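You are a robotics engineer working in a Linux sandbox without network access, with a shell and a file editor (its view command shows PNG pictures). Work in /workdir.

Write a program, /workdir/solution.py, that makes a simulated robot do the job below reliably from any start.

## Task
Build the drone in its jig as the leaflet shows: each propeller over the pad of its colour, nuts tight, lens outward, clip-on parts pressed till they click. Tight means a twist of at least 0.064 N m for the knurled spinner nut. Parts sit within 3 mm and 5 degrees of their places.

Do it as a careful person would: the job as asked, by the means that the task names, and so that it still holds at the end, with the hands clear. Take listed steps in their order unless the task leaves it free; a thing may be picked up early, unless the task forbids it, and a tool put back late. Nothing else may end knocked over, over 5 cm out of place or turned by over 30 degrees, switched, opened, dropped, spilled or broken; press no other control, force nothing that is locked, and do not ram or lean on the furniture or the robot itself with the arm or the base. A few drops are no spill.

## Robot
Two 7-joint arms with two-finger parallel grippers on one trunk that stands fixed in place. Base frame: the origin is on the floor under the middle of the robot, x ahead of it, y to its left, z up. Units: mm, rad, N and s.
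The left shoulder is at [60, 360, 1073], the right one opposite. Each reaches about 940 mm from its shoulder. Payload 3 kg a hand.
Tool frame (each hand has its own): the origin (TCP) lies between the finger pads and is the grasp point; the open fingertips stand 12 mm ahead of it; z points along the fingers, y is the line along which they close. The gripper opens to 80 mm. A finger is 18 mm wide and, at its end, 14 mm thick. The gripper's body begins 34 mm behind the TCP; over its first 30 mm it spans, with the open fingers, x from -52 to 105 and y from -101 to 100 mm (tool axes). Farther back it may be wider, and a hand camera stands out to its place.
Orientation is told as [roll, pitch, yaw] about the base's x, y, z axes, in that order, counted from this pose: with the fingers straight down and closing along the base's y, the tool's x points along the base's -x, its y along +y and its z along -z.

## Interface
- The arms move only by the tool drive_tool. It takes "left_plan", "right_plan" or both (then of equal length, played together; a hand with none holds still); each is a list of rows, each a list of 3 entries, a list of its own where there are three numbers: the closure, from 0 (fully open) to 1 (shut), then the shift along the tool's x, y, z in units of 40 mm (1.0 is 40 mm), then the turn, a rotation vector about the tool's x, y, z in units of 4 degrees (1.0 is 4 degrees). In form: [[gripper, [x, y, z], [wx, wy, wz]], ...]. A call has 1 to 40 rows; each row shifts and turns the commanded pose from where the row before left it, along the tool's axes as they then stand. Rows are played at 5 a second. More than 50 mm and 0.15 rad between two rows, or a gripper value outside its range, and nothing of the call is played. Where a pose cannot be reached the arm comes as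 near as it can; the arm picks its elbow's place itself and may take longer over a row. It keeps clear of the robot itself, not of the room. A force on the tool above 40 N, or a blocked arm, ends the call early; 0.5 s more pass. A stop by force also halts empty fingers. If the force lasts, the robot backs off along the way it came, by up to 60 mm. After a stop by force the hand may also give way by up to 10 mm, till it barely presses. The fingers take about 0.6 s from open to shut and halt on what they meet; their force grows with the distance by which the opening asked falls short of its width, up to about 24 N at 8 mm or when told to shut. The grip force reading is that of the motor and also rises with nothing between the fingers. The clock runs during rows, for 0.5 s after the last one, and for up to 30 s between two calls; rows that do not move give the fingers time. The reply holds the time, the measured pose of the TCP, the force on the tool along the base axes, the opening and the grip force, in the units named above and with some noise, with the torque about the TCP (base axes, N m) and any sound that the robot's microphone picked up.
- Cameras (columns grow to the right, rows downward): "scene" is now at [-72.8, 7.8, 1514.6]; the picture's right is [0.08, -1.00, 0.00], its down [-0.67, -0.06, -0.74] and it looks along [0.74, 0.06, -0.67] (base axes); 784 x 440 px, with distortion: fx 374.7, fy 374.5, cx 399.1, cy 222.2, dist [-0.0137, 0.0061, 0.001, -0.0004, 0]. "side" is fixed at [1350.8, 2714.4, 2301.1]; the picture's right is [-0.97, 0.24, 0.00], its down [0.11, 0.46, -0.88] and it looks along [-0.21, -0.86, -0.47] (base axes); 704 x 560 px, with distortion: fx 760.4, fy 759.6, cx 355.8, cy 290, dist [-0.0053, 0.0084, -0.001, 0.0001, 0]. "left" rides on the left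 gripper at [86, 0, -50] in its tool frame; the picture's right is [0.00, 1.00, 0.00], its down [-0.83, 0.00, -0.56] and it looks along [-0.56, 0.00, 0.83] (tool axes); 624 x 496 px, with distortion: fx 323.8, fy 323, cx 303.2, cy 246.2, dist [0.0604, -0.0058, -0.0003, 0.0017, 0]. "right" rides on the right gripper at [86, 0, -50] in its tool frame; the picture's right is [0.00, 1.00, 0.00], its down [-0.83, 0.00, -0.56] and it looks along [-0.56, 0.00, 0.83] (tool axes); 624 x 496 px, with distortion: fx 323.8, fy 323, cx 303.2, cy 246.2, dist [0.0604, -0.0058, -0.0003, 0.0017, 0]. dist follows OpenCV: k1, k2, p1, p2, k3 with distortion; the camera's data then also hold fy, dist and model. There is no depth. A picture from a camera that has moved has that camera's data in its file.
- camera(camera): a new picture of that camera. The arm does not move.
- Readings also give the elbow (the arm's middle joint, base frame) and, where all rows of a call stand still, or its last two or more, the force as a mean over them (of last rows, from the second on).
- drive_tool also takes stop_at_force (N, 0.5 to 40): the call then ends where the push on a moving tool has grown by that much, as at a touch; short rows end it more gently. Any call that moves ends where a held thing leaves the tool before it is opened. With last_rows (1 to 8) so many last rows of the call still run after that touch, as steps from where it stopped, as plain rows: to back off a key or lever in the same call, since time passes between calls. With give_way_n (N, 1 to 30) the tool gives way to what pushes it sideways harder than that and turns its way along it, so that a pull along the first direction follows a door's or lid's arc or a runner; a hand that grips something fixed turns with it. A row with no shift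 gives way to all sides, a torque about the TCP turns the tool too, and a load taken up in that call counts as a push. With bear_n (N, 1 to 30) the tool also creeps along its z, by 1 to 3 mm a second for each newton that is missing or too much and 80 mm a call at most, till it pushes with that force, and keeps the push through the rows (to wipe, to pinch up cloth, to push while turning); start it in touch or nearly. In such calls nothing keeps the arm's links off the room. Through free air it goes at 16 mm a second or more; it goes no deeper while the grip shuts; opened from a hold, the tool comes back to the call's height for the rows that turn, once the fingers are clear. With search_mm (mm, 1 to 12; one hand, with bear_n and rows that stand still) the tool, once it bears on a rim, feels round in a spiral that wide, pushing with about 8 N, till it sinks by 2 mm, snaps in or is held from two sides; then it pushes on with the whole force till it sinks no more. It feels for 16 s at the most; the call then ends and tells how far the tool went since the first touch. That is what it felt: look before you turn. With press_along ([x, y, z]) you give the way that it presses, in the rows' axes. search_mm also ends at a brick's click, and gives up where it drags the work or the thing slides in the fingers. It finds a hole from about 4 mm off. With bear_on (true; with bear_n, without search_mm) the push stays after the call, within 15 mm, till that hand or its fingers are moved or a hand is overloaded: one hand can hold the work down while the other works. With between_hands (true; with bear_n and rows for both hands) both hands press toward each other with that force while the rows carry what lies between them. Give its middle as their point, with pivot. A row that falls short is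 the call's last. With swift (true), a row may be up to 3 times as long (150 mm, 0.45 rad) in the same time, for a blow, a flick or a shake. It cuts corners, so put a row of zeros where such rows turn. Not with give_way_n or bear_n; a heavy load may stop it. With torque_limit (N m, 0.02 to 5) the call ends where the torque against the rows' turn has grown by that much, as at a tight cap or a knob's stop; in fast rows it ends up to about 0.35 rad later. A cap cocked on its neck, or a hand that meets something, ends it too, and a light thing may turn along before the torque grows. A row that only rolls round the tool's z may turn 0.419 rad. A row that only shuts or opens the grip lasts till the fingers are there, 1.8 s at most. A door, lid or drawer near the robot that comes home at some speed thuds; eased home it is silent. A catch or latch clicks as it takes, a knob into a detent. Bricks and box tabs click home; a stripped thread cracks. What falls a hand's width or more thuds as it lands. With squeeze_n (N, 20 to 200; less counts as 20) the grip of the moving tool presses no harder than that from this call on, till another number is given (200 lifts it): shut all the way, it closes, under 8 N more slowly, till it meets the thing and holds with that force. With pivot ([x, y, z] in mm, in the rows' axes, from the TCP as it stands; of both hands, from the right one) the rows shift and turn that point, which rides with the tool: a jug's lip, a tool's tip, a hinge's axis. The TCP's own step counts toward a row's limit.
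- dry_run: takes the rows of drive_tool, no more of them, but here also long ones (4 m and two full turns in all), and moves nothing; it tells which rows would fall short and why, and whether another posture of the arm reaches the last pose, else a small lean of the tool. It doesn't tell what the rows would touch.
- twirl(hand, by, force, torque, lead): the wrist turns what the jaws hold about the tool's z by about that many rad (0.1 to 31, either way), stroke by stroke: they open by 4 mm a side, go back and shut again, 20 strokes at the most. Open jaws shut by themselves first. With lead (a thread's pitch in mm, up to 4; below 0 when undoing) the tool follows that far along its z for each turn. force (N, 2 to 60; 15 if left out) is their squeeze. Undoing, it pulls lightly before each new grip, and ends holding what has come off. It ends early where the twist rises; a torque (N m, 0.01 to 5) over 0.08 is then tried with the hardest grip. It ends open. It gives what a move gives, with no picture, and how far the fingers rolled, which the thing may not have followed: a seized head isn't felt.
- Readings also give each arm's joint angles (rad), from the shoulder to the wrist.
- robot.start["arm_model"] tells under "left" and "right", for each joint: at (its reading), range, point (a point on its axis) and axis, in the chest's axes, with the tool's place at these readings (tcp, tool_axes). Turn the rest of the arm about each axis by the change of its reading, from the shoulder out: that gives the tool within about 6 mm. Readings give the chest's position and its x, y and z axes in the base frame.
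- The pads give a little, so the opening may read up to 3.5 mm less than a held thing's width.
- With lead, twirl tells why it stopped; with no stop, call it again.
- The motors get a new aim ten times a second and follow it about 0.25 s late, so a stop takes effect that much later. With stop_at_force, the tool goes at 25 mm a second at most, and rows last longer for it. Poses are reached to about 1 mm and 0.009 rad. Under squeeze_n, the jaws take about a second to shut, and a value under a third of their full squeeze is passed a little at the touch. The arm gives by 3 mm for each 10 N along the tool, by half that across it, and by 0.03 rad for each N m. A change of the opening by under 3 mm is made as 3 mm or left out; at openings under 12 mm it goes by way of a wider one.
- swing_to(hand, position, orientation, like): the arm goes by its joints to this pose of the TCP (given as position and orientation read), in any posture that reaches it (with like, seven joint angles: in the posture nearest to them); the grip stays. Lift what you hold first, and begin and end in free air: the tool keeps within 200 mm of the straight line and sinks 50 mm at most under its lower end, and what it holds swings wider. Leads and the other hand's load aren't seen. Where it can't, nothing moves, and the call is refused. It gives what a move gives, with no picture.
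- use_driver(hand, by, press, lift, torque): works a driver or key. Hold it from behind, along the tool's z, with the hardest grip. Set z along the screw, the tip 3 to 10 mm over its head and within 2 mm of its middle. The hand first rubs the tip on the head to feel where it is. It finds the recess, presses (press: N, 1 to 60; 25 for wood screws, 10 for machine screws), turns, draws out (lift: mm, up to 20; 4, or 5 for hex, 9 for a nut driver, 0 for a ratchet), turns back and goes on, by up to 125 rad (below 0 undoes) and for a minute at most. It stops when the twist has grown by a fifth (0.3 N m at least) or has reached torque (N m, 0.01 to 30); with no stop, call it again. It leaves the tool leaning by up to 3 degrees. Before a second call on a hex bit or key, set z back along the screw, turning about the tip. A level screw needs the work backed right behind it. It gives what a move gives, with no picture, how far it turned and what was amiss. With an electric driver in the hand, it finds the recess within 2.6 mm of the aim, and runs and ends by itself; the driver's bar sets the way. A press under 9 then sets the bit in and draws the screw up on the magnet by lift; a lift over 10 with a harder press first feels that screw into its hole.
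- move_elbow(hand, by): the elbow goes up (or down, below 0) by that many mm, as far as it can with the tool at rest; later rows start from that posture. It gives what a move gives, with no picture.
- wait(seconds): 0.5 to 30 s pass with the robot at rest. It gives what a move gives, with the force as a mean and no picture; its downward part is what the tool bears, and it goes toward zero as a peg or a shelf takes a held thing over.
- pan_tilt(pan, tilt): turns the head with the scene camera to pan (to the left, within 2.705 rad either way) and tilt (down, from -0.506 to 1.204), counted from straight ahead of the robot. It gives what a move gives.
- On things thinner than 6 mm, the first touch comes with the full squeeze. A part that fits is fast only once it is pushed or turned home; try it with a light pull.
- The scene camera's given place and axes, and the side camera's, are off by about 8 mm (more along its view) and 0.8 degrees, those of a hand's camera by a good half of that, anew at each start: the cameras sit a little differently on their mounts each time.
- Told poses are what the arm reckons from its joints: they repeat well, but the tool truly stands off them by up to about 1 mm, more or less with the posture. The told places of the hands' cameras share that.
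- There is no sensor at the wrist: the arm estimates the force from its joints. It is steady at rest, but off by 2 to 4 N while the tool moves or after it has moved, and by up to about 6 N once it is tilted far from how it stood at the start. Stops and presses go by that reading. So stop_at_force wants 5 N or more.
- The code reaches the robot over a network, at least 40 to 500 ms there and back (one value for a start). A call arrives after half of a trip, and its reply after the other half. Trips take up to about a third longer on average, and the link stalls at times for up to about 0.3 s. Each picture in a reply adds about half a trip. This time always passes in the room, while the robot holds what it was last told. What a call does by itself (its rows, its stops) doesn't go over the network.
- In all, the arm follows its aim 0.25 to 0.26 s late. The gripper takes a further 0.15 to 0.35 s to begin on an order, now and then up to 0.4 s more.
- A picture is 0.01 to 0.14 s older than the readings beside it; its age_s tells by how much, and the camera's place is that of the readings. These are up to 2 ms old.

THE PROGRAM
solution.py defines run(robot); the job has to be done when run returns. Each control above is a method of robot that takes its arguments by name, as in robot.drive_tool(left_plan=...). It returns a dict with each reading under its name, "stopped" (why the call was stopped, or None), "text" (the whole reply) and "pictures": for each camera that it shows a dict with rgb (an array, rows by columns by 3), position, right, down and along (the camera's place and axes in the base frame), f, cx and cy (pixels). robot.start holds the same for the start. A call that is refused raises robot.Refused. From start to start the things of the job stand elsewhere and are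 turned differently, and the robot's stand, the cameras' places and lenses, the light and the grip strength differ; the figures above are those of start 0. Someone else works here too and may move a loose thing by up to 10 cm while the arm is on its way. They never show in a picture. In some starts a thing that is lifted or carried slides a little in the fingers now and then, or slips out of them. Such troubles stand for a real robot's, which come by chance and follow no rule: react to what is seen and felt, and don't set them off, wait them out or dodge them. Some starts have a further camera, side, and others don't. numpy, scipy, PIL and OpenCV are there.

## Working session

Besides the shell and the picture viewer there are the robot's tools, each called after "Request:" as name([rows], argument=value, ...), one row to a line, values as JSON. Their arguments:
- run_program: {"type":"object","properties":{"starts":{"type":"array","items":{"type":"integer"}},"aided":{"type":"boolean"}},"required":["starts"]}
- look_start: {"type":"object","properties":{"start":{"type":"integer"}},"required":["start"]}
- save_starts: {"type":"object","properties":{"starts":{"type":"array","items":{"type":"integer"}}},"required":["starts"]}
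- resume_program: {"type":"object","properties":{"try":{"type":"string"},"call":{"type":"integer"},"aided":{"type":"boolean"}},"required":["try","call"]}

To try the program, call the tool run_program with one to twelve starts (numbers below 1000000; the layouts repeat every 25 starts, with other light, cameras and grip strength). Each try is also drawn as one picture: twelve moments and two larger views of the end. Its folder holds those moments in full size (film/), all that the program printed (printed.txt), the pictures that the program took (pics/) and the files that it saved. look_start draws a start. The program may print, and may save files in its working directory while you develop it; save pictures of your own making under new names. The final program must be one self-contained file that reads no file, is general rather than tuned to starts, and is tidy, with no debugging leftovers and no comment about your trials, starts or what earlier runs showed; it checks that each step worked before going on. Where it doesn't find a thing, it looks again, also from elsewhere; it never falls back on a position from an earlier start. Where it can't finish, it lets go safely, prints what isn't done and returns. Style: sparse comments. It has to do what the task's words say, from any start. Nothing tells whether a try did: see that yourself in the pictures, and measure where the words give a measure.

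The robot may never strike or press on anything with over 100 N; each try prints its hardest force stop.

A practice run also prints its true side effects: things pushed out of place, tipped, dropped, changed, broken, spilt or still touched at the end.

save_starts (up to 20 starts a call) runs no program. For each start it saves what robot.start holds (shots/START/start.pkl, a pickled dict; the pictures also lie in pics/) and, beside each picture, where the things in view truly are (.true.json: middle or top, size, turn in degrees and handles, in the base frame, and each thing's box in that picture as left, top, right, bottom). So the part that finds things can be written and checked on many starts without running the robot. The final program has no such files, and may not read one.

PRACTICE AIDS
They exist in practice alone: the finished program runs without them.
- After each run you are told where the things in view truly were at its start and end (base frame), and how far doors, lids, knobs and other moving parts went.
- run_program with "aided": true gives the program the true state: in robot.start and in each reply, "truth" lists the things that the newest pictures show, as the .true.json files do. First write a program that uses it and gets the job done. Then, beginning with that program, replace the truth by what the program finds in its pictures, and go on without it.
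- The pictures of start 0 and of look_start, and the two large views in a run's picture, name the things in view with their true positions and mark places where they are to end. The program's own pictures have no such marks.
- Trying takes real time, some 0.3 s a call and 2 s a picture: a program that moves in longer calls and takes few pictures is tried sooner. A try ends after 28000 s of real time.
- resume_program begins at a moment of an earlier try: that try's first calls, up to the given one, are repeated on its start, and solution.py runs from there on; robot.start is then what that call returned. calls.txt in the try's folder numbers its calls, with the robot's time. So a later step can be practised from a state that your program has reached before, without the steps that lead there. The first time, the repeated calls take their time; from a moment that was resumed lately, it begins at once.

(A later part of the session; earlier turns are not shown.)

```bash
cd /workdir; cat src/a_head.py src/b_models.py
```

```text
"""Builds the drone in its jig as the leaflet shows.

Things are found by fitting their known shapes to the hand cameras' pictures. The far half of the
jig is out of reach of an upright hand, so parts are taken and set with the hand leaning outward.
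Units: mm, N, s, and degrees unless a name says otherwise.
"""
import contextlib
import copy
import itertools
from collections import Counter
from dataclasses import dataclass

import cv2
import numpy as np
from scipy.spatial.distance import cdist
from scipy.spatial.transform import Rotation

X, Y, Z = np.eye(3)


# ---------------------------------------------------------------- poses (4 x 4 matrices)

def rigid(position=(0, 0, 0), axes=np.eye(3)):
    pose = np.eye(4)
    pose[:3, :3], pose[:3, 3] = axes, position
    return pose


def shift(x=0.0, y=0.0, z=0.0):
    return rigid((x, y, z))


def turn(x=0.0, y=0.0, z=0.0):
    return rigid(axes=Rotation.from_rotvec([x, y, z], degrees=True).as_matrix())


def raised(pose, height):
    return shift(z=height) @ pose


def levelled(pose):
    return shift(*pose[:3, 3]) @ turn(z=yaw_of(pose))


def nudge(six):
    return shift(*six[:3]) @ turn(*six[3:])


def nudge_about(pose, six):
    """The pose shifted along, and turned in place about, the base's axes."""
    return rigid(pose[:3, 3] + six[:3], turn(*six[3:])[:3, :3] @ pose[:3, :3])


def inv(pose):
    return rigid(-pose[:3, :3].T @ pose[:3, 3], pose[:3, :3].T)


def apply(pose, points):
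    return np.asarray(points) @ pose[:3, :3].T + pose[:3, 3]


def unit(v):
    return v / np.maximum(np.linalg.norm(v, axis=-1, keepdims=True), 1e-9)


def dot(a, b):
    return (a * b).sum(-1)


def wrap(angle, period=360.0):
    return np.add(angle, period / 2) % period - period / 2


def yaw_of(pose):
    return np.degrees(np.arctan2(pose[1, 0] - pose[0, 1], pose[0, 0] + pose[1, 1]))


def tilt_of(pose):
    return np.degrees(np.arccos(np.clip(pose[2, 2], -1, 1)))


def turn_between(a, b):
    return Rotation.from_matrix(a[:3, :3].T @ b[:3, :3]).as_rotvec(degrees=True)


def distance(a, b):
    return np.linalg.norm(a[:3, 3] - b[:3, 3])


# ---------------------------------------------------------------- shapes

def loft(colour, outlines, heights, pose=np.eye(4)):
    """A convex solid through outlines at these heights."""
    return colour, [apply(pose, np.c_[ring, np.full(len(ring), z)]) for ring, z in zip(outlines, heights)]


def prism(colour, outline, z0, z1, pose=np.eye(4)):
    return loft(colour, [outline, outline], [z0, z1], pose)


def rectangle(x0, x1, y0, y1):
    return np.array([[x0, y0], [x1, y0], [x1, y1], [x0, y1]], float)


def box(colour, length, width, z0, z1, at=(0, 0), pose=np.eye(4)):
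    return prism(colour, rectangle(-length / 2, length / 2, -width / 2, width / 2) + at, z0, z1, pose)


def turned(colour, profile, at=(0, 0), pose=np.eye(4)):
    """A round solid from its (radius, height) pairs."""
    radii, heights = np.transpose(profile)
    angles = np.linspace(0, 2 * np.pi, 20 if radii.max() > 4 else 12, endpoint=False)
    return loft(colour, [r * np.c_[np.cos(angles), np.sin(angles)] + at for r in radii], heights, pose)


def rod(colour, radius, z0, z1, at=(0, 0), pose=np.eye(4)):
    return turned(colour, [(radius, z0), (radius, z1)], at, pose)


class Shape:
    """Convex solids, with points along their edges and spots on the faces that have the key colour."""

    def __init__(self, solids, key="", spacing=1.5):
        self.colours = np.array([colour for colour, _ in solids])
        self.corners = np.vstack([np.vstack(rings) for _, rings in solids])
        normals, offsets, edges, spots, self.solids, self.hulls = [], [], [], [], [], []
        first = 0
        for index, (colour, rings) in enumerate(solids):
            n, bands, base = len(rings[0]), len(rings) - 1, len(normals)
            middle = np.vstack(rings).mean(0)
            sides = [np.array([a[i - 1], a[i], b[i], b[i - 1]]) for a, b in zip(rings, rings[1:]) for i in range(n)]
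            for face in sides + [rings[0], rings[-1]]:
                centre = face.mean(0)
                area = np.cross(face - centre, np.roll(face, -1, 0) - centre).sum(0)
                normal = unit(area) * np.sign(area @ (centre - middle))
                if colour == key:
                    spots += [(*p, np.linalg.norm(area) / len(face)) for p in (face + centre) / 2]
                normals.append(normal)
                offsets.append(normal @ centre)
            for k in range(bands + 1):
                for i in range(n):
                    corner, side = first + k * n, base + k * n
                    below = side - n + i if k else base + bands * n
                    above = side + i if k < bands else base + bands * n + 1
                    edges.append((corner + (i - 1) % n, corner + i, below, above, index))
                    if k < bands:
                        edges.append((corner + i, corner + n + i, side + i, side + (i + 1) % n, index))
            radius = np.linalg.norm(np.vstack(rings) - middle, axis=1).max()
            self.solids.append((slice(base, len(normals)), middle, radius))
            self.hulls.append(np.vstack(rings))
            first += (bands + 1) * n
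        self.normals, self.offsets = np.array(normals), np.array(offsets)
        self.middle = (self.corners.min(0) + self.corners.max(0)) / 2
        self.radius = np.linalg.norm(self.corners - self.middle, axis=1).max()
        spots = np.reshape(spots, (-1, 4))
        covered = np.cumsum(spots[:, 3])
        self.key = key
        self.key_spots = spots[np.searchsorted(covered, np.linspace(0.01, 0.99, 48) * covered[-1]), :3] if key else spots[:, :3]
        edges = np.array(edges)
        length = np.linalg.norm(self.corners[edges[:, 1]] - self.corners[edges[:, 0]], axis=1)
        counts = np.maximum(np.round(length / spacing), length > 0.5).astype(int)
        self.edges = np.repeat(edges, counts, axis=0)
        self.along = np.concatenate([(np.arange(n) + 0.5) / max(n, 1) for n in counts])[:, None]
        start, end = self.corners[self.edges[:, 0]], self.corners[self.edges[:, 1]]
        self.points, self.tangents = start + self.along * (end - start), unit(end - start)

    def cast(self, eye, rays):
        """Distance along each ray to the first solid, and that solid's colour."""
        depth, colour = np.full(len(rays), np.inf), np.full(len(rays), "", dtype=self.colours.dtype)
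        gaps = self.offsets - self.normals @ eye
        for (faces, middle, radius), own in zip(self.solids, self.colours):
            to = middle - eye
            near = np.flatnonzero(to @ to - (rays @ to) ** 2 < radius ** 2)
            if len(near):
                slope = rays[near] @ self.normals[faces].T
                t = gaps[faces] / np.where(abs(slope) < 1e-9, 1e-9, slope)
                enter = np.where(slope < 0, t, 0).max(1)
                hit = (enter < np.where(slope >= 0, t, np.inf).min(1)) & (enter < depth[near])
                depth[near[hit]], colour[near[hit]] = enter[hit], own
        return depth, colour

    def outline(self, eye, others=()):
        """Indices of the edge points that show from eye, and how many would without the other bodies."""
        front = self.normals @ eye > self.offsets
        a, b = self.edges[:, 2], self.edges[:, 3]
        rim = front[a] != front[b]
        crease = front[a] & front[b] & ((self.normals[a] * self.normals[b]).sum(1) < 0.6)
        index = np.flatnonzero(rim | crease)
        sight = self.points[index] - eye
        outward = unit(np.cross(sight, self.tangents[index]))
        outward *= np.sign(((self.normals[a] + self.normals[b])[index] * outward).sum(1))[:, None]
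        rays, own = unit(sight + 0.4 * outward * rim[index, None]), np.linalg.norm(sight, axis=1)
        depth, colour = self.cast(eye, rays)
        seam = rim[index] & (colour == self.colours[self.edges[index, 4]]) & (depth < own + 2)
        bare = (depth > own - 1.2) & ~seam
        return index[bare & (cast_all(others, eye, rays) > own - 1.2)], bare.sum()


def cast_all(bodies, eye, rays):
    """Distance along each ray to the first of the bodies, which are (shape, pose) pairs."""
    depth = np.full(len(rays), np.inf)
    for shape, pose in bodies:
        to = apply(pose, shape.middle) - eye
        near = np.flatnonzero(to @ to - (rays @ to) ** 2 < shape.radius ** 2)
        if len(near):
            depth[near] = np.minimum(depth[near], shape.cast(apply(inv(pose), eye), rays[near] @ pose[:3, :3])[0])
    return depth


# ---------------------------------------------------------------- the kit (z up from each part's foot)

PADS = {"far left": ((84.6, 94.6), "teal"), "far right": ((84.6, -94.6), "orange"),
        "near right": ((-84.6, -94.6), "teal"), "near left": ((-84.6, 94.6), "orange")}
STACK_X, CAMERA_X, BATTERY_X, ANTENNA_X, POST_PITCH = -15.9, -65.7, 49.8, 96.7, 15.2
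TABLE, MAT, JIG_TOP = -37.0, -34.0, -32.0
LEAFLET_WIDTH, LEAFLET_LEAN = 412, turn(y=25)
NUT_LEAD = 0.8


def walls(length, width, thickness, height, x):
    return ([box("grey", thickness, width, 0, height, (x + s * (length - thickness) / 2, 0)) for s in (1, -1)]
            + [box("grey", length, thickness, 0, height, (x, s * (width - thickness) / 2)) for s in (1, -1)])


def bore(radius, z, at=(0, 0)):
    return rod("hole", radius, z, z + 0.05, at)


def frame_shape():
    """The drone's frame: z = 0 is the top of its plate, the nose points along -x."""
    solids = [prism("black", rectangle(-81.5, 105.3, -26.75, 26.75), -3.5, 0), rod("brass", 3, 0, 7.9, (ANTENNA_X, 0))]
    for (x, y), colour in PADS.values():
        outward = turn(z=np.degrees(np.arctan2(y, x)))
        solids += [prism("black", rectangle(32, np.hypot(x, y) - 16.5, -6.85, 6.85), -4.1, -0.4, outward),
                   rod(colour, 17.4, -5.2, 0.2, (x, y)),
                   turned("steel", [(2.4, 0.2), (2.4, 33.6), (1.5, 36.2)], (x, y)),
                   rod("brass", 1.45, 0, 22.5, (STACK_X + POST_PITCH * np.sign(x), POST_PITCH * np.sign(y)))]
    return Shape(solids + walls(67.9, 41, 2.6, 8.4, BATTERY_X) + walls(26, 26, 2.8, 5.5, CAMERA_X), spacing=2)


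def jig_shape():
    cups = [box("white", 20, 20, JIG_TOP, -16, at) for at in itertools.product((55, -55), (62, -62))]
    tabs = [box("steel", 34, 34, TABLE, -28, (0, y)) for y in (101, -101)]
    return Shape([box("white", 158, 178, TABLE, JIG_TOP)] + cups + tabs, spacing=20)


def board_shape(colour):
    solids = [box(colour, 37.9, 37.9, 3.3, 4.8), box("black", 10.2, 10.2, 4.8, 5.6)]
    for side in range(4):
        corner = apply(turn(z=90 * side), (POST_PITCH, POST_PITCH, 0))[:2]
        solids += [rod("grommet", 4.1, 0, 7.8, corner), bore(1.75, 7.8, corner),
                   box("white", 4.1, 14, 4.8, 7.1, (16.9, 0), turn(z=90 * side))]
    return Shape(solids, colour)


def camera_shape():
    lens = rod("black", 5.8, 9.2, 18.5, pose=shift(z=13.4) @ turn(y=-90))
    return Shape([box("blue", 18.4, 18.4, 0, 20.5), lens], "blue")


def canopy_shape():
    foot = rectangle(-23.6, 23.6, -23.6, 23.6)
    return Shape([loft("white", [foot, foot, 0.71 * foot], [0, 24.5, 33]), rod("black", 2.9, 33, 37.5)], "white")


def battery_shape():
    foot, top = rectangle(-29.95, 29.95, -16.6, 16.6), rectangle(-28.9, 28.9, -15.55, 15.55)
    band = [rectangle(20.6, 29.97, -16.62, 16.62), rectangle(20.6, 28.9, -15.55, 15.55)]
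    bands = [loft("black", band, [26.25, 27.33], turn(z=end)) for end in (0, 180)]
    return Shape([loft("yellow", [foot, foot, top], [0, 26.25, 27.3]), bore(6.8, 27.3)] + bands, "yellow")


def propeller_shape(colour, hand):
    stations = [(6, 3.6, 2.85), (18, 7.6, 3.4), (36, 8.6, 2.6), (54.6, 6.1, 1.35), (63.3, 2.0, 0.45)]
    rings = [np.array([(x * half, y, 5.2 - hand * x * rise + z) for x, z in rectangle(-1, 1, -0.4, 0.4)])
             for y, half, rise in stations]
    blades = [(colour, [apply(side, inner), apply(side, outer)])
              for side in (turn(), turn(z=180)) for inner, outer in zip(rings, rings[1:])]
    return Shape([rod(colour, 7, 0, 9.5), bore(2.9, 9.5)] + blades, colour)


def nut_shape():
    cone = turned("steel", [(7.75, 12.1), (6.85, 15), (5.1, 18), (2.1, 21)])
    return Shape([rod("steel", 7.85, 0, 12.1), cone], "steel", 1.2)


def motor_shape():
    return Shape([rod("black", 13.5, 0, 4), rod("red", 13.65, 4, 18.8), bore(2.75, 18.8)], "red")


def antenna_shape():
    return Shape([rod("brass", 5.9, 0, 11.8), rod("black", 2.4, 11.8, 49.8), rod("red", 7.9, 49.8, 63)], "red")


def finger_shape(opening):
    tip = np.array([(8.65, -5.2), (8.65, 9.7), (6, 12), (-6, 12), (-8.65, 9.7), (-8.65, -5.2)])
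    sideways = np.eye(4)[[0, 2, 1, 3]]
    solids = []
    for side in (1, -1):
        pose = np.diag([1, side, 1, 1]) @ shift(y=opening / 2)
        solids += [prism("pad", tip, 0, 9.35, pose @ sideways), prism("white", tip, 9.35, 14.1, pose @ sideways),
                   loft("white", [rectangle(-9.5, 9.5, 18.5, 27), rectangle(-8.65, 8.65, 8.1, 15.4)], [-23, -5.2], pose),
                   prism("white", rectangle(-10.5, 10.5, 12, 28), -38, -23, pose)]
    return Shape(solids)


ROUND = tuple(range(0, 360, 10))


@dataclass
class Grip:
    """A way to hold a part: floors are heights of the fingers' lowest corner over its foot, sides are the
    directions that the hand may lean toward, and backs move the fingers against that direction."""
    width: float
    opening: float
    floors: tuple
    sides: tuple = ROUND
    backs: tuple = (0,)
    cost: float = 0


@dataclass
class Part:
    """period: the turn after which it looks the same (0 if round); proud: how far over its seat a light push
    leaves it; pin: its foot's height over the mat, if it comes on a pin."""
    shape: Shape
    period: float
    grips: list
    clicks: bool = False
    proud: float = 0
    pin: float = None

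    @property
    def height(self):
        return self.shape.corners[:, 2].max()


FRAME, JIG, PIN = frame_shape(), jig_shape(), Shape([rod("steel", 5, 0, 16)])
LEAFLET = Shape([box("white", 4, LEAFLET_WIDTH + 20, 0, 295, pose=LEAFLET_LEAN)], spacing=20)
SQUARE, LENGTHWISE = (0, 90, 180, 270), (0, 180)
BOARD_GRIPS = [Grip(38, 52, (2,), SQUARE)]
HUB_GRIPS = [Grip(14, 32, (2,), (90, 270)), Grip(14, 44, (2,), (68, 112, 248, 292), cost=2),
             Grip(14, 54, (2,), (45, 135, 225, 315), cost=4)]
PARTS = {
    "power board": Part(board_shape("purple"), 90, BOARD_GRIPS),
    "flight board": Part(board_shape("green"), 90, BOARD_GRIPS),
    "nose camera": Part(camera_shape(), 360, [Grip(18.5, 36, (8.5,), LENGTHWISE)], True, 1.5),
    "canopy": Part(canopy_shape(), 90, [Grip(47, 60, (10, 14), SQUARE), Grip(5.8, 24, (33.5,), cost=8)], True, 1.5),
    "battery": Part(battery_shape(), 180, [Grip(33.5, 48, (11, 15, 19), LENGTHWISE, (0, 10, 20))], True, 5.5),
    "motor": Part(motor_shape(), 0, [Grip(27.3, 42, (4, 9))], pin=0),
    "orange propeller": Part(propeller_shape("orange", 1), 180, HUB_GRIPS, pin=7.8),
    "teal propeller": Part(propeller_shape("teal", -1), 180, HUB_GRIPS, pin=7.8),
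    "nut": Part(nut_shape(), 0, [Grip(15.7, 28, (2.5,))], proud=4.4, pin=0),
    "puck": Part(Shape([rod("black", 12.9, 0, 11.8)], "black"), 0, [Grip(25.8, 40, (2.5,))], True, 1.5, 0),
    "antenna": Part(antenna_shape(), 0, [Grip(15.8, 32, (46,))], True, 1.5, 0),
}


@dataclass(eq=False)
class Step:
    """seat: the part's place in the frame's axes; entry: how far over it the part meets its guides."""
    name: str
    kind: str
    seat: np.ndarray
    entry: float
    spins: bool = False


MOTORS = [Step(f"{pad} motor", "motor", shift(*at, 0.2), 36, True) for pad, (at, _) in PADS.items()]
PROPELLERS = [Step(f"{pad} propeller", f"{colour} propeller", shift(*at, 19), 17.2, True) for pad, (at, colour) in PADS.items()]
NUTS = [Step(f"{pad} nut", "nut", shift(*at, 28.5), 7.7, True) for pad, (at, _) in PADS.items()]
STEPS = [
    Step("power board", "power board", shift(STACK_X), 22.5),
    Step("flight board", "flight board", shift(STACK_X, 0, 8), 14.5),
    Step("nose camera", "nose camera", shift(CAMERA_X), 5.5),
    Step("canopy", "canopy", shift(STACK_X), 23),
    Step("battery", "battery", shift(BATTERY_X), 8.4),
    *MOTORS, *PROPELLERS, *NUTS,
    Step("antenna", "antenna", shift(ANTENNA_X), 7.9, True),
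    Step("puck", "puck", shift(STACK_X, 0, 33), 4.5, True),
]
```

```bash
cd /workdir; cat src/c_vision.py
```

```text
# ---------------------------------------------------------------- pictures

TOLD_CAMERA = rigid((86, 0, -50), np.array([[0, -0.8274, -0.5617], [1, 0, 0], [0, -0.5617, 0.8274]]))

# hue, how far it may be off, range of saturation, range of brightness
COLOURS = {"orange": (26, 14, 0.42, 2, 0.25, 2), "teal": (185, 17, 0.42, 2, 0.2, 2), "yellow": (52, 14, 0.38, 2, 0.35, 2),
           "red": (0, 16, 0.45, 2, 0.12, 2), "blue": (220, 20, 0.42, 2, 0.15, 2), "purple": (268, 32, 0.16, 2, 0.15, 2),
           "green": (105, 45, 0.22, 2, 0.12, 2), "white": (0, 999, -1, 0.22, 0.55, 2), "black": (0, 999, -1, 0.45, -1, 0.36),
           "steel": (0, 999, -1, 0.26, 0.2, 2)}


class View:
    """A hand camera's picture, with the tool's pose and the opening it was taken at."""

    def __init__(self, picture, tool, opening, mount):
        self.tool, self.camera = tool, tool @ mount
        self.fingers = finger_shape(opening), self.tool
        self.focal = np.array([picture["f"], picture.get("fy", picture["f"])])
        self.centre = np.array([picture["cx"], picture["cy"]])
        self.dist = np.array(picture.get("dist", np.zeros(5)), float)
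        self.rgb = picture["rgb"][:, :, :3].astype(np.float32)
        self.size = np.array(self.rgb.shape[1::-1])
        self.smooth = cv2.GaussianBlur(self.rgb, (0, 0), 0.6)
        self.maps = {}

    def remounted(self, mount):
        view = copy.copy(self)
        view.camera = self.tool @ mount
        return view

    def structure(self, blur):
        """Products of the colour gradients (xx, xy, yy) at each pixel."""
        if blur not in self.maps:
            gy, gx = np.gradient(cv2.GaussianBlur(self.rgb, (0, 0), blur) * blur, axis=(0, 1))
            self.maps[blur] = np.dstack([(a * b).sum(2) for a, b in ((gx, gx), (gx, gy), (gy, gy))])
        return self.maps[blur]

    def likeness(self, colour):
        if colour not in self.maps:
            hue, off, s0, s1, v0, v1 = COLOURS[colour]
            h, s, v = cv2.split(cv2.cvtColor(self.smooth / 255, cv2.COLOR_RGB2HSV))
            margins = (off - abs(wrap(h - hue))) / 10, np.minimum(s - s0, s1 - s) / 0.12, np.minimum(v - v0, v1 - v) / 0.12
            self.maps[colour] = np.prod(np.clip(0.5 + np.array(margins), 0, 1), axis=0)
        return self.maps[colour]

    def project(self, points):
        local = apply(inv(self.camera), points)
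        x, y = (np.clip(local[..., i] / np.maximum(local[..., 2], 1.0), -1.6, 1.6) for i in (0, 1))
        k1, k2, p1, p2, k3 = self.dist
        r2 = x * x + y * y
        radial = 1 + r2 * (k1 + r2 * (k2 + r2 * k3))
        bent = np.stack([x * radial + 2 * p1 * x * y + p2 * (r2 + 2 * x * x),
                         y * radial + p1 * (r2 + 2 * y * y) + 2 * p2 * x * y], -1)
        return bent * self.focal + self.centre

    def rays(self, pixels):
        flat = cv2.undistortPoints(((pixels - self.centre) / self.focal)[:, None], np.eye(3), self.dist)[:, 0]
        return unit(np.c_[flat, np.ones(len(flat))]) @ self.camera[:3, :3].T

    def shows(self, pixels, margin=3):
        return ((pixels > margin) & (pixels < self.size - 1 - margin)).all(-1)

    def sees(self, points, others):
        """Which points lie in the picture with nothing in front of them."""
        sight = points - self.camera[:3, 3]
        free = cast_all([*others, self.fingers], self.camera[:3, 3], unit(sight)) > np.linalg.norm(sight, axis=1) - 0.3
        return free & self.shows(self.project(points))

    def outline(self, shape, pose, others, margin=3):
        """The shape's edge points that show, their directions, and the share of them that nothing hides."""
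        back = inv(pose)
        index, whole = shape.outline(apply(back, self.camera[:3, 3]), [(s, back @ p) for s, p in [*others, self.fingers]])
        index = index[self.shows(self.project(apply(pose, shape.points[index])), margin)]
        return shape.points[index], shape.tangents[index], len(index) / max(whole, 1)


def sample(image, pixels):
    count = pixels.size // 2
    rows = np.zeros((count // 500 + 1, 500, 2), np.float32)
    rows.reshape(-1, 2)[:count] = pixels.reshape(-1, 2)
    values = cv2.remap(image, rows, None, cv2.INTER_LINEAR, borderMode=cv2.BORDER_REPLICATE)
    return values.reshape(-1, *image.shape[2:])[:count].reshape(pixels.shape[:-1] + image.shape[2:])


class Match:
    """The picture's edges next to a shape's outline."""

    def __init__(self, view, shape, pose, others, reach):
        self.points, tangents, _ = view.outline(shape, pose, others, reach + 2)
        pixels = view.project(apply(pose, self.points))
        tangent = unit(view.project(apply(pose, self.points + 0.1 * tangents)) - pixels)
        self.normal = tangent[:, ::-1] * [-1, 1]
        self.found, self.weight = pixels, np.zeros(len(pixels))
        if len(pixels) == 0:
            return
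        steps = np.arange(-reach - 1, reach + 1.01, 0.5)
        line = pixels[:, None] + steps[None, :, None] * self.normal[:, None]
        profile = sum(sample(view.smooth, line + s * tangent[:, None]) for s in (-1.2, 0, 1.2)) / 3
        slope = np.linalg.norm(profile[:, 2:] - profile[:, :-2], axis=2)
        low, mid, high = slope[:, :-2], slope[:, 1:-1], slope[:, 2:]
        steps = steps[2:-2]
        merit = np.sqrt(mid) * ((mid >= low) & (mid > high)) * np.exp(-0.7 * (steps / reach) ** 2)
        rows, best = np.arange(len(pixels)), merit.argmax(1)
        low, mid, high = low[rows, best], mid[rows, best], high[rows, best]
        fine = np.clip(0.25 * (high - low) / np.maximum(2 * mid - low - high, 1e-3), -0.25, 0.25)
        self.found = pixels + (steps[best] + fine)[:, None] * self.normal
        self.weight = np.clip((mid - 4) / 14, 0, 1) * (merit[rows, best] > 0)

    def errors(self, view, pose):
        return ((view.project(apply(pose, self.points)) - self.found) * self.normal).sum(1)


def refine(scene, spread, reaches=(4, 3, 2), start=0):
    """Fits the numbers of scene(numbers) -> [(view, shape, pose, other bodies)], each expected at 0 with the given
    spread. Returns them and the share of the outlines that lies on the pictures' edges."""
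    spread = np.asarray(spread, float)
    numbers = np.zeros(len(spread)) + start
    for reach in reaches:
        matches = [Match(*sight, reach) for sight in scene(numbers)]
        weight = np.concatenate([m.weight for m in matches])
        if len(weight) < 12:
            return numbers, 0.0

        def errors(values):
            return np.concatenate([m.errors(view, pose) for m, (view, _, pose, _) in zip(matches, scene(values))])

        error = errors(numbers)
        slopes = np.array([(errors(numbers + 0.01 * e) - error) / 0.01 for e in np.eye(len(spread))]).T
        step = np.zeros(len(spread))
        for scale in np.geomspace(reach / 2, reach / 5, 6):
            w = 0.25 * weight / (1 + ((error + slopes @ step) / scale) ** 2) ** 2
            step = -np.linalg.solve((slopes.T * w) @ slopes + np.diag(spread ** -2),
                                    (slopes.T * w) @ error + numbers / spread ** 2)
        numbers = numbers + step
    return numbers, float(np.mean((abs(errors(numbers)) < 1.0) * (weight > 0.15)))


def grid(*axes):
    return np.stack(np.meshgrid(*axes, indexing="ij"), -1).reshape(-1, len(axes))


def span(half, step):
    count = int(np.ceil(half / step))
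    return np.arange(-count, count + 1) * step


def sweep(view, shape, pose, others, offsets, blur=1.0, most=150):
    """How well outline and colour agree with the picture, with the shape shifted by each offset (base axes)."""
    points, tangents, shown = view.outline(shape, pose, others)
    if len(points) < 8 or shown < 0.15:
        return np.zeros(len(offsets))
    thin = slice(None, None, 1 + len(points) // most)
    points, ahead = apply(pose, points[thin]), apply(pose, points[thin] + 0.1 * tangents[thin])
    tx, ty = unit(view.project(ahead) - view.project(points)).T
    xx, xy, yy = np.moveaxis(sample(view.structure(blur), view.project(points + offsets[:, None])), -1, 0)
    along = xx * tx * tx + 2 * xy * tx * ty + yy * ty * ty
    across = np.sqrt(np.maximum(xx + yy - 3 * along, 0))
    score = (across / (across + 6)).mean(1)
    spots = apply(pose, shape.key_spots)
    spots = spots[view.sees(spots, [*others, (shape, pose)])]
    if len(spots) > 2:
        score *= 0.2 + 0.8 * sample(view.likeness(shape.key), view.project(spots + offsets[:, None])).mean(1)
    return score


def locate(view, shape, poses, others, offsets, spread, blur=1.0):
    """The best of the poses, shifted by the best offset and refined; spread is along and about the base's axes.
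    Returns it with its score."""
    scores = np.array([sweep(view, shape, pose, others, offsets, blur) for pose in poses])
    which, where = np.unravel_index(scores.argmax(), scores.shape)
    rough = shift(*offsets[where]) @ poses[which]
    numbers, share = refine(lambda numbers: [(view, shape, nudge_about(rough, numbers), others)], spread)
    pose = nudge_about(rough, numbers)
    return pose, share * sweep(view, shape, pose, others, np.zeros((1, 3)))[0]


def search(view, shape, rests, places, others):
    """Where the shape shows, lying in one of its rests on one of the places: [(score, pose)], best first."""
    height = np.mean([apply(rest, shape.key_spots)[:, 2].mean() for rest in rests])
    middles = places + height * Z
    tinted = cv2.dilate(view.likeness(shape.key), np.ones((9, 9)))
    edged = cv2.dilate(view.structure(1.6)[..., ::2].sum(2), np.ones((31, 31)))
    pixels = view.project(middles)
    keep = np.flatnonzero(view.shows(pixels) & (sample(tinted, pixels) > 0.5) & (sample(edged, pixels) > 20))
    places = places[keep[view.sees(middles[keep], others)]]
    tiles, seeds = places[:, :2] // 50 @ [1000, 1], []
    for tile in np.unique(tiles):
        own = places[tiles == tile]
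        middle = own.mean(0)
        for rest in rests:
            scores = sweep(view, shape, shift(*middle) @ rest, others, own - middle, 1.6, 60)
            seeds.append((scores.max(), shift(*own[scores.argmax()]) @ rest))
    found = []
    for _, seed in apart([s for s in seeds if s[0] > 0.2], shape, 12)[:8]:
        pose, score = locate(view, shape, [seed], others, grid(span(3, 1), span(3, 1), [0]), [2, 2, 1, 0.1, 0.1, 4])
        found.append((score * min(1, 1.5 * view.outline(shape, pose, others)[2]), pose))
    return apart(found, shape, 12)


def apart(scored, shape, gap):
    """The best of (score, pose) pairs, less those within gap of a better one."""
    kept = []
    for score, pose in sorted(scored, key=lambda pair: -pair[0]):
        if all(np.linalg.norm(apply(pose, shape.middle) - apply(other, shape.middle)) > gap for _, other in kept):
            kept.append((score, pose))
    return kept


def blobs(view, colour):
    """Rays to the largest roundish patches of a colour."""
    _, _, stats, middles = cv2.connectedComponentsWithStats((view.likeness(colour) > 0.5).astype(np.uint8))
    width, height, area = stats[:, 2:].T
    keep = np.flatnonzero((area > 60) & (area > 0.4 * np.maximum(width, height) ** 2) & (width < view.size[0] / 3))
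    keep = keep[np.argsort(-area[keep])][:6]
    return view.rays(middles[keep]) if len(keep) else np.zeros((0, 3))


def find_frame(view):
    """The frame's pose from three of its coloured pads, or None."""
    eye, rays, guesses = view.camera[:3, 3], {colour: blobs(view, colour) for colour in ("orange", "teal")}, []
    for pads in itertools.combinations(PADS.values(), 3):
        model = np.array([complex(*at) for at, _ in pads])
        for three in itertools.product(*(rays[colour][rays[colour][:, 2] < -0.2] for _, colour in pads)):
            seen = np.array([complex(*(ray[:2] / -ray[2])) for ray in three])
            if seen.std() > 0.02:
                factor, origin = np.polyfit(seen, model, 1)
                miss, drop = abs(factor * seen + origin - model).max(), abs(factor)
                foot = -origin / factor * drop
                guesses.append((miss, shift(*eye) @ shift(foot.real, foot.imag, -drop) @ turn(z=-np.angle(factor, True))))
    fits = [locate(view, FRAME, [pose], [], grid(span(4, 2), span(4, 2), span(6, 3)), [3, 3, 5, 0.7, 0.7, 2], 1.6)
            for miss, pose in sorted(guesses, key=lambda pair: pair[0])[:8] if miss < 9]
    pose, score = max(fits, key=lambda pair: pair[1], default=(None, 0))
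    return pose if score > 0.25 else None


def find_leaflet(views, frame):
    """The leaflet's pose behind the frame, from its white rim against what lies round it."""
    half = LEAFLET_WIDTH / 2
    rim = np.array([(y, 0, 0, 1) for y in np.arange(8 - half, half, 16)]
                   + [(s * half, z, -s, 0) for s in (1, -1) for z in np.arange(8, 130, 12)])
    inner, outer = (apply(LEAFLET_LEAN, np.c_[np.zeros(len(rim)), rim[:, :2] + d * rim[:, 2:]]) for d in (5, -6))
    whites = []
    for view in views:
        white = cv2.GaussianBlur(view.rgb.min(2) / 255, (0, 0), 1.5)
        shape, tool = view.fingers
        for corners in np.split(view.project(apply(tool, shape.corners)), 2):
            cv2.fillConvexPoly(white, cv2.convexHull(corners.astype(np.int32)), np.nan)
        white[[0, -1]] = white[:, [0, -1]] = np.nan
        whites.append(white)
    places = apply(frame, grid(np.arange(90, 330, 4), span(320, 8), [TABLE]))
    best = []
    for yaw in yaw_of(frame) + span(24, 2):
        score = 0
        for view, white in zip(views, whites):
            a, b = (sample(white, view.project(places[:, None] + apply(turn(z=yaw), side))) for side in (inner, outer))
            score = score + np.nansum(np.clip(a - b, -0.25, 0.25), axis=1)
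        best.append((score.max(), shift(*places[score.argmax()]) @ turn(z=yaw)))
    score, pose = max(best, key=lambda pair: pair[0])
    return pose if score > 4 else None


def fit_fingers(view):
    """The camera's mount, roughly, from where the fingers show."""
    shape, tool = view.fingers
    bare = view.remounted(TOLD_CAMERA)
    bare.fingers = shape, shift(z=1e4)
    pose, _ = locate(bare, shape, [tool], [], grid(*[span(16, 1.5)] * 3), [2, 2, 2, 0.1, 0.1, 0.1], 2.0)
    return inv(pose) @ bare.camera


def calibrate(views, mount, frame):
    """The camera's mount and the frame's pose that suit all views of the frame and the fingers."""
    def scene(numbers):
        placed = [view.remounted(mount @ nudge(numbers[:6])) for view in views]
        return ([(view, FRAME, nudge_about(frame, numbers[6:]), []) for view in placed]
                + [(view, *view.fingers, []) for view in placed[:2]])

    numbers, share = refine(scene, [3, 3, 3, 0.7, 0.7, 0.7, 5, 5, 5, 0.1, 0.1, 2], (9, 7, 5, 4, 3, 2, 2))
    return mount @ nudge(numbers[:6]), nudge_about(frame, numbers[6:]), share
```

```bash
cd /workdir; cat src/d_arm.py src/e_plan.py
```

```text
# ---------------------------------------------------------------- arms

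DOWN = rigid(axes=np.diag([-1.0, 1, -1]))
PAD_MIDDLE, FINGERTIP = 3.4, 12.0
UPPER_ARM, FOREARM, MOST_STRETCH, LEAST_BEND, MOST_TWIST = 326.6, 392.8, 706, 13, 100
STILL = [[0, 0, 0], [0, 0, 0]]


class Trouble(Exception):
    """Something went wrong that a new look and a new try may mend."""


def lean(azimuth, tilt):
    """The tool's turn with its fingers leaning toward the azimuth and its camera on that side."""
    return turn(z=azimuth) @ turn(y=-tilt) @ turn(z=180) @ DOWN


def pinch(floor, tilt, back=0.0):
    """The tool, leaning toward x, with the pads round the z axis and their lowest corner at the floor."""
    height = floor + 8.6 * np.cos(np.radians(tilt)) + 9 * np.sin(np.radians(tilt))
    return shift(-back, 0, height) @ lean(0, tilt) @ shift(z=-PAD_MIDDLE)


class Posture:
    """How an arm with its elbow up stands for each of the tool's poses."""

    def __init__(self, sign, poses):
        shoulder, z = np.array([60, 360 * sign, 1073]), poses[:, :3, 2]
        crossing = poses[:, :3, 3] - 207 * z
        forearm = unit(crossing - shoulder - 200 * Z)
        for _ in range(5):
            across = unit(forearm - dot(forearm, z)[:, None] * z)
            wrist = crossing - 88 * across
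            self.stretch, line = np.linalg.norm(wrist - shoulder, axis=1), unit(wrist - shoulder)
            cosine = (self.stretch ** 2 + FOREARM ** 2 - UPPER_ARM ** 2) / (2 * self.stretch * FOREARM)
            dip = np.arccos(np.clip(cosine, -1, 1))[:, None] + np.radians(12.1)
            forearm = np.cos(dip) * line - np.sin(dip) * unit(Z - line[:, 2:] * line)
        x, sideways = poses[:, :3, 0], unit(np.cross(forearm, z))
        self.outward = unit(line * [1, 1, 0])
        self.bend = np.degrees(np.arccos(dot(forearm, z)))
        self.roll = wrap(sign * np.degrees(np.arctan2(dot(np.cross(across, x), z), -dot(across, x))) + 60) - 60
        tilt = np.degrees(np.arccos(np.clip(-z[:, 2], -1, 1)))
        self.spare_roll = np.minimum(self.roll + 206 + 0.55 * tilt, 105 - self.roll)
        self.twist = np.degrees(np.arccos(np.clip(dot(sideways, unit(np.cross(Z, forearm))), -1, 1)))
        self.spare = np.min([MOST_STRETCH - self.stretch, 1.5 * (self.bend - LEAST_BEND), 2 * self.spare_roll,
                             0.6 * (MOST_TWIST - self.twist)], axis=0)
        self.joints = np.stack([crossing + 70 * z, crossing, wrist, wrist + 70 * sideways, wrist - 70 * sideways], 1)


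class Arm:
    """Keeps track of the commanded pose (aim), which is what the rows act on."""

    def __init__(self, robot, side):
        self.robot, self.side, self.sign = robot, side, 1 if side == "left" else -1
        self.reply, self.clicks = robot.start, 0
        self.mount, self.closure, self.load = TOLD_CAMERA, 0.0, None
        self.aim = self.pose

    def read(self, name):
        return np.array(self.reply[f"{self.side}_{name}"], float)

    @property
    def pose(self):
        axes = Rotation.from_euler("xyz", self.read("orientation")).as_matrix()
        return rigid(self.read("position"), axes) @ DOWN

    @property
    def width(self):
        return float(self.read("grip_width"))

    @property
    def holds(self):
        lost = "left the tool" in str(self.reply.get("stopped"))
        return self.load is not None and not lost and self.width > max(self.load.grip.width - 6, 2)

    @property
    def lag(self):
        """How far the tool stays over its aim."""
        return self.pose[2, 3] - self.aim[2, 3]

    def look(self):
        return View(self.robot.camera(camera=self.side)["pictures"][self.side], self.pose, self.width, self.mount)

    def rows(self, poses, step=40):
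        rows = []
        for pose in poses:
            spin, way = turn_between(self.aim, pose), (pose - self.aim)[:3, 3]
            only_rolls = np.abs([*spin[:2], *(way @ pose[:3, :2])]).max() < 1e-6
            count = int(max(np.linalg.norm(way) / step, np.linalg.norm(spin) / (23.9 if only_rolls else 8.5))) + 1
            for i in range(count):
                axes = (self.aim @ turn(*spin * i / count))[:3, :3]
                rows.append([self.closure, (way @ axes / count / 40).tolist(), (spin / count / 4).tolist()])
            self.aim = pose
        return rows

    def jaw_row(self, opening):
        self.closure = float(np.clip(1 - opening / 80, 0, 1))
        return [[self.closure, *STILL]]

    def drive(self, rows, **options):
        """Plays the rows and tells whether they all ran."""
        for first in range(0, len(rows), 40):
            self.reply = self.robot.drive_tool(**{f"{self.side}_plan": rows[first:first + 40]}, **options)
            self.clicks += any(word in str(self.reply.get("heard")) for word in ("snap", "click"))
            if self.reply["stopped"]:
                self.aim = self.pose
                return False
        return True

    def resync(self):
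        """Draws the aim toward the measured pose; only where nothing pushes on the tool."""
        pose = self.pose
        share = 1.0 if distance(pose, self.aim) > 1.8 else 0.35
        self.aim = nudge_about(self.aim, [*share * (pose - self.aim)[:3, 3], 0, 0, 0])
        self.aim = self.aim @ turn(*share * turn_between(self.aim, pose))

    def move(self, *poses, step=40, **options):
        """A move through free air that has to arrive."""
        for path in (poses, poses[-1:]):
            if not self.drive(self.rows(path, step) + [[self.closure, *STILL]], **options):
                raise Trouble(f"the {self.side} arm was stopped: {self.reply['stopped']}")
            miss = distance(self.pose, poses[-1]) + 1.5 * np.linalg.norm(turn_between(self.pose, poses[-1]))
            self.resync()
            if miss < 4:
                return
            if miss > 40:
                break
            self.aim = self.pose
        self.aim = self.pose
        raise Trouble(f"the {self.side} arm fell {miss:.0f} mm short")

    def push(self, pose, step=3, **options):
        """A move that may meet something."""
        return self.drive(self.rows([pose], step), **options)

    def relax(self):
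        self.push(self.pose)

    def grip(self, opening):
        self.drive(self.jaw_row(opening))
        if opening > 0:
            self.aim = self.pose

    def route(self, start, goal):
        """Poses from start to goal that keep the arm within its reach and the last joint off its stops."""
        def swung(z):
            swing = unit(np.cross(start[:3, 2], z)) * np.arccos(np.clip(z @ start[:3, 2], -1, 1))[..., None]
            return Rotation.from_rotvec(swing).as_matrix() @ start[:3, :3]

        ends = Posture(self.sign, np.array([start, goal]))
        twist, needed = turn_between(rigid(axes=swung(goal[:3, 2])), goal)[2], self.sign * (ends.roll[0] - ends.roll[1])
        twist = needed + wrap(twist - needed)
        angle = np.hypot(twist, np.degrees(np.linalg.norm((goal - start)[:3, 2])))
        share = np.linspace(0, 1, int(max(distance(start, goal) / 36, angle / 7.8)) + 2)[:, None]
        poses = start + share[:, None] * (goal - start)
        for _ in range(15):
            poses[:, :3, 2] = unit(poses[:, :3, 2])
            posture = Posture(self.sign, poses)
            over = posture.stretch - max(MOST_STRETCH - 4, *ends.stretch)
            straight = posture.bend < min(LEAST_BEND + 4, *ends.bend) - 0.01
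            poses[:, :3, 3] -= np.maximum(over, 0)[:, None] * posture.outward
            poses[:, :3, 2] -= 0.035 * straight[:, None] * posture.outward
        poses[:, :3, :3] = swung(unit(poses[:, :3, 2])) @ Rotation.from_euler("z", share * twist, True).as_matrix()
        return poses


# ---------------------------------------------------------------- keeping clear

STRAINED = 100
TILTS = (0, 8, 15, 21, 27, 32, 37, 41, 45)


def underside(x0, x1, y0, y1, z0, z1, spacing):
    """Points on those faces of a box in the tool's axes that may face down."""
    points = grid(*(np.linspace(a, b, int((b - a) / spacing) + 2) for a, b in ((x0, x1), (y0, y1), (z0, z1))))
    return points[(points[:, 0] == x0) | (points[:, 2] == z1)]


HAND = np.vstack([underside(-20, 20, -101, 101, -100, -34, 9), underside(-52, -20, -17, 17, -85, -48, 8),
                  underside(20, 106, -22, 22, -80, -34, 9)])
JOINT_RADIUS = 62
JOINT = JOINT_RADIUS * unit(underside(-1, 1, -1, 1, -1, 0, 0.4) * [1, 1, -1] - [0, 0, 0.4])


def finger_points(width, opening):
    """The room that the fingers take between holding this width and standing this far open."""
    inner, outer = (width / 2 + 3 if width else 0), opening / 2
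    half = np.vstack([underside(-9, 9, inner, outer + 14, -5, 12, 3), underside(-9, 9, inner + 6, outer + 21, -14, -5, 4),
                      underside(-10, 10, inner + 9, outer + 28, -34, -14, 5)])
    return np.vstack([half, half * [1, -1, 1]])


def placed(poses, points):
    return points @ poses[:, :3, :3].transpose(0, 2, 1) + poses[:, None, :3, 3]


class Relief:
    """The height of everything on the bench on a 2 mm grid, grown sideways by several margins."""

    def __init__(self, frame, bodies):
        self.origin, self.grown = frame[:2, 3] - [400, 640], {}
        heights = np.full((400, 640), frame[2, 3] + TABLE, np.float32)
        for shape, pose in bodies:
            normals = shape.normals @ pose[:3, :3].T
            offsets = shape.offsets + normals @ pose[:3, 3]
            for (faces, _, _), hull in zip(shape.solids, shape.hulls):
                corners = apply(pose, hull)
                cells = np.transpose(self.cells(corners))
                low, high = cells.min(0), cells.max(0) + 1
                mask = np.zeros(high - low, np.uint8)
                cv2.fillConvexPoly(mask, cv2.convexHull((cells - low)[:, ::-1].astype(np.int32)), 1)
                inside = np.argwhere(mask) + low
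                upper = normals[faces][:, 2] > 0.2
                normal, offset = normals[faces][upper], offsets[faces][upper]
                roofs = (offset - (self.origin + 2 * inside) @ normal[:, :2].T + np.hypot(*normal[:, :2].T)) / normal[:, 2]
                np.maximum.at(heights, tuple(inside.T), roofs.min(1, initial=corners[:, 2].max()))
        self.grown[0] = heights

    def cells(self, points):
        cells = np.clip(np.rint((points[..., :2] - self.origin) / 2).astype(int), 0, [399, 639])
        return cells[..., 0], cells[..., 1]

    def height(self, cells, margin=0):
        if margin not in self.grown:
            disc = cv2.getStructuringElement(cv2.MORPH_ELLIPSE, (margin + 1, margin + 1))
            self.grown[margin] = cv2.dilate(self.grown[0], disc)
        return self.grown[margin][cells]

    def gap(self, points, margin):
        return (points[..., 2] - self.height(self.cells(points), margin)).min(-1)

    def room(self, points, margins, gain=1):
        """About how far each set of points stays from everything; gain makes a gap in height count for more."""
        cells = self.cells(points)
        return np.max([np.minimum(m, gain * (points[..., 2] - self.height(cells, m)).min(-1)) for m in margins], axis=0)


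def hand_points(poses, joints):
    return np.concatenate([placed(poses, HAND), (joints[:, :, None] + JOINT).reshape(len(poses), -1, 3)], axis=1)


def effort(arm, relief, poses, fingers):
    """A cost for each pose of the tool: over STRAINED near a limit, endless beyond it."""
    posture, cost = Posture(arm.sign, poses), np.full(len(poses), np.inf)
    near = np.flatnonzero(posture.spare > -6)
    if len(near):
        tips = relief.room(placed(poses[near], fingers), (2, 4, 8), 3)
        body = relief.room(hand_points(poses[near], posture.joints[near]), (6, 12, 20))
        spare, tilt = posture.spare[near], np.degrees(np.arccos(np.clip(-poses[near, 2, 2], -1, 1)))
        own = (12 / np.maximum(tips, 1) + 36 / np.maximum(body, 1) + np.maximum(16 - spare, 0) / 6 + 0.05 * tilt
               + 0.006 * abs(posture.roll[near] + 170) + STRAINED * ((spare < 0) | (tips < 2) | (body < 4)))
        cost[near] = np.where((tips > -1) & (body > 1), own, np.inf)
    return cost


@dataclass(eq=False)
class Thing:
    kind: str
    pose: np.ndarray
    score: float = 1.0

    @property
    def part(self):
        return PARTS[self.kind]


@dataclass
class Carry:
    """The tool in the thing's axes: grasp as it lies, gripped once the fingers have shut, hold as last seen."""
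    cost: float
    arm: Arm = None
    thing: Thing = None
    grip: Grip = None
    grasp: np.ndarray = None
    gripped: np.ndarray = None
    hold: np.ndarray = None
    target: np.ndarray = None


def plan_carry(arms, thing, relief, targets, costs, spins):
    """The best way for one arm to take the thing and set it down in one of the target poses."""
    best = Carry(np.inf)
    for arm, grip in itertools.product(arms, thing.part.grips):
        fingers, sides = finger_points(grip.width, grip.opening), np.array([turn(z=side) for side in grip.sides])
        for floor, back, tilt in itertools.product(grip.floors, grip.backs, TILTS):
            extra = grip.cost + 0.1 * (floor - grip.floors[0]) + 0.08 * back
            grasps = sides @ pinch(floor, tilt, back)
            taking = effort(arm, relief, thing.pose @ grasps, fingers) + extra
            if taking.min() >= best.cost:
                continue
            holds = (turn(z=thing.part.grips[0].sides[0]) @ pinch(floor, tilt, back))[None] if spins else grasps
            setting = effort(arm, relief, (targets @ holds[:, None]).reshape(-1, 4, 4), fingers).reshape(len(holds), -1)
            total = taking[:, None] + setting + costs
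            side, target = np.unravel_index(total.argmin(), total.shape)
            if total.min() < best.cost:
                hold = holds[0 if spins else side]
                best = Carry(total.min(), arm, thing, grip, grasps[side], hold, hold, targets[target])
    return best


def plan_strokes(arms, relief, seat, grip):
    """The arm, tilt and falling azimuths with which a nut is screwed down soonest."""
    azimuths, fingers, plans = np.arange(360, 0, -4), finger_points(grip.width, grip.opening), []
    turns = np.array([seat @ turn(z=azimuth) for azimuth in azimuths])
    for arm, tilt in itertools.product(arms, range(0, 47, 2)):
        free = effort(arm, relief, turns @ pinch(grip.floors[0], tilt), fingers) < STRAINED
        runs = [int(np.argmin(np.roll(free, -first))) for first in range(len(free))]
        first, per_row = int(np.argmax(runs)), 8.4 if tilt else 23.8
        window = min(4 * (runs[first] - 1), 12 * per_row)
        if window >= 20:
            rows, middle = int(np.ceil(window / per_row)), azimuths[first] - 2 * (runs[first] - 1)
            plans.append((window / (0.4 * rows + 2.6), arm, tilt, middle + np.linspace(window, -window, rows + 1) / 2))
    if not plans:
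        raise Trouble("no room to turn the nut")
    return max(plans, key=lambda plan: plan[0])[1:]


def plan_sweep(arms, relief, propeller, angle):
    """The arm and the poses with which shut fingertips push a blade round by this angle."""
    plans = []
    bearings = np.linspace(-14 * np.sign(angle), angle, int(abs(angle) / 6) + 4)
    for arm, blade, azimuth, tilt in itertools.product(arms, (90, 270), ROUND[::3], TILTS[:7]):
        slant, axes = np.radians(tilt), lean(azimuth, tilt)
        section = apply(turn(z=azimuth), grid([-8.65 / np.cos(slant), 8.65 / np.cos(slant)], [-14.5, 14.5], [0]))
        poses = []
        for bearing in bearings:
            blade_axes = propeller @ turn(z=blade + bearing)
            behind = -np.sign(angle) * (7.4 + (section @ blade_axes[:3, 1]).max())
            depth = (4.5 + 8.65 * np.sin(slant)) / np.cos(slant)
            poses.append(shift(*apply(blade_axes, (42, behind, 5))) @ axes @ shift(z=depth - FINGERTIP))
        plans.append((effort(arm, relief, np.array(poses[::2]), finger_points(0, 0)).max() + 0.1 * tilt, arm, poses))
    cost, arm, poses = min(plans, key=lambda plan: plan[0])
    return (arm, poses) if cost < STRAINED else (None, None)


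def separation(arm, poses, other):
    """How far the hand and wrist at each pose stay from those of the other arm."""
    own = np.concatenate([placed(poses, HAND[::6]), Posture(arm.sign, poses).joints], axis=1)
    theirs = np.vstack([apply(other.aim, HAND[::6]), Posture(other.sign, other.aim[None]).joints[0]])
    radii = np.r_[np.full(len(HAND[::6]), 10), np.full(5, JOINT_RADIUS)]
    return np.array([(cdist(points, theirs) - radii - radii[:, None]).min() for points in own])
```

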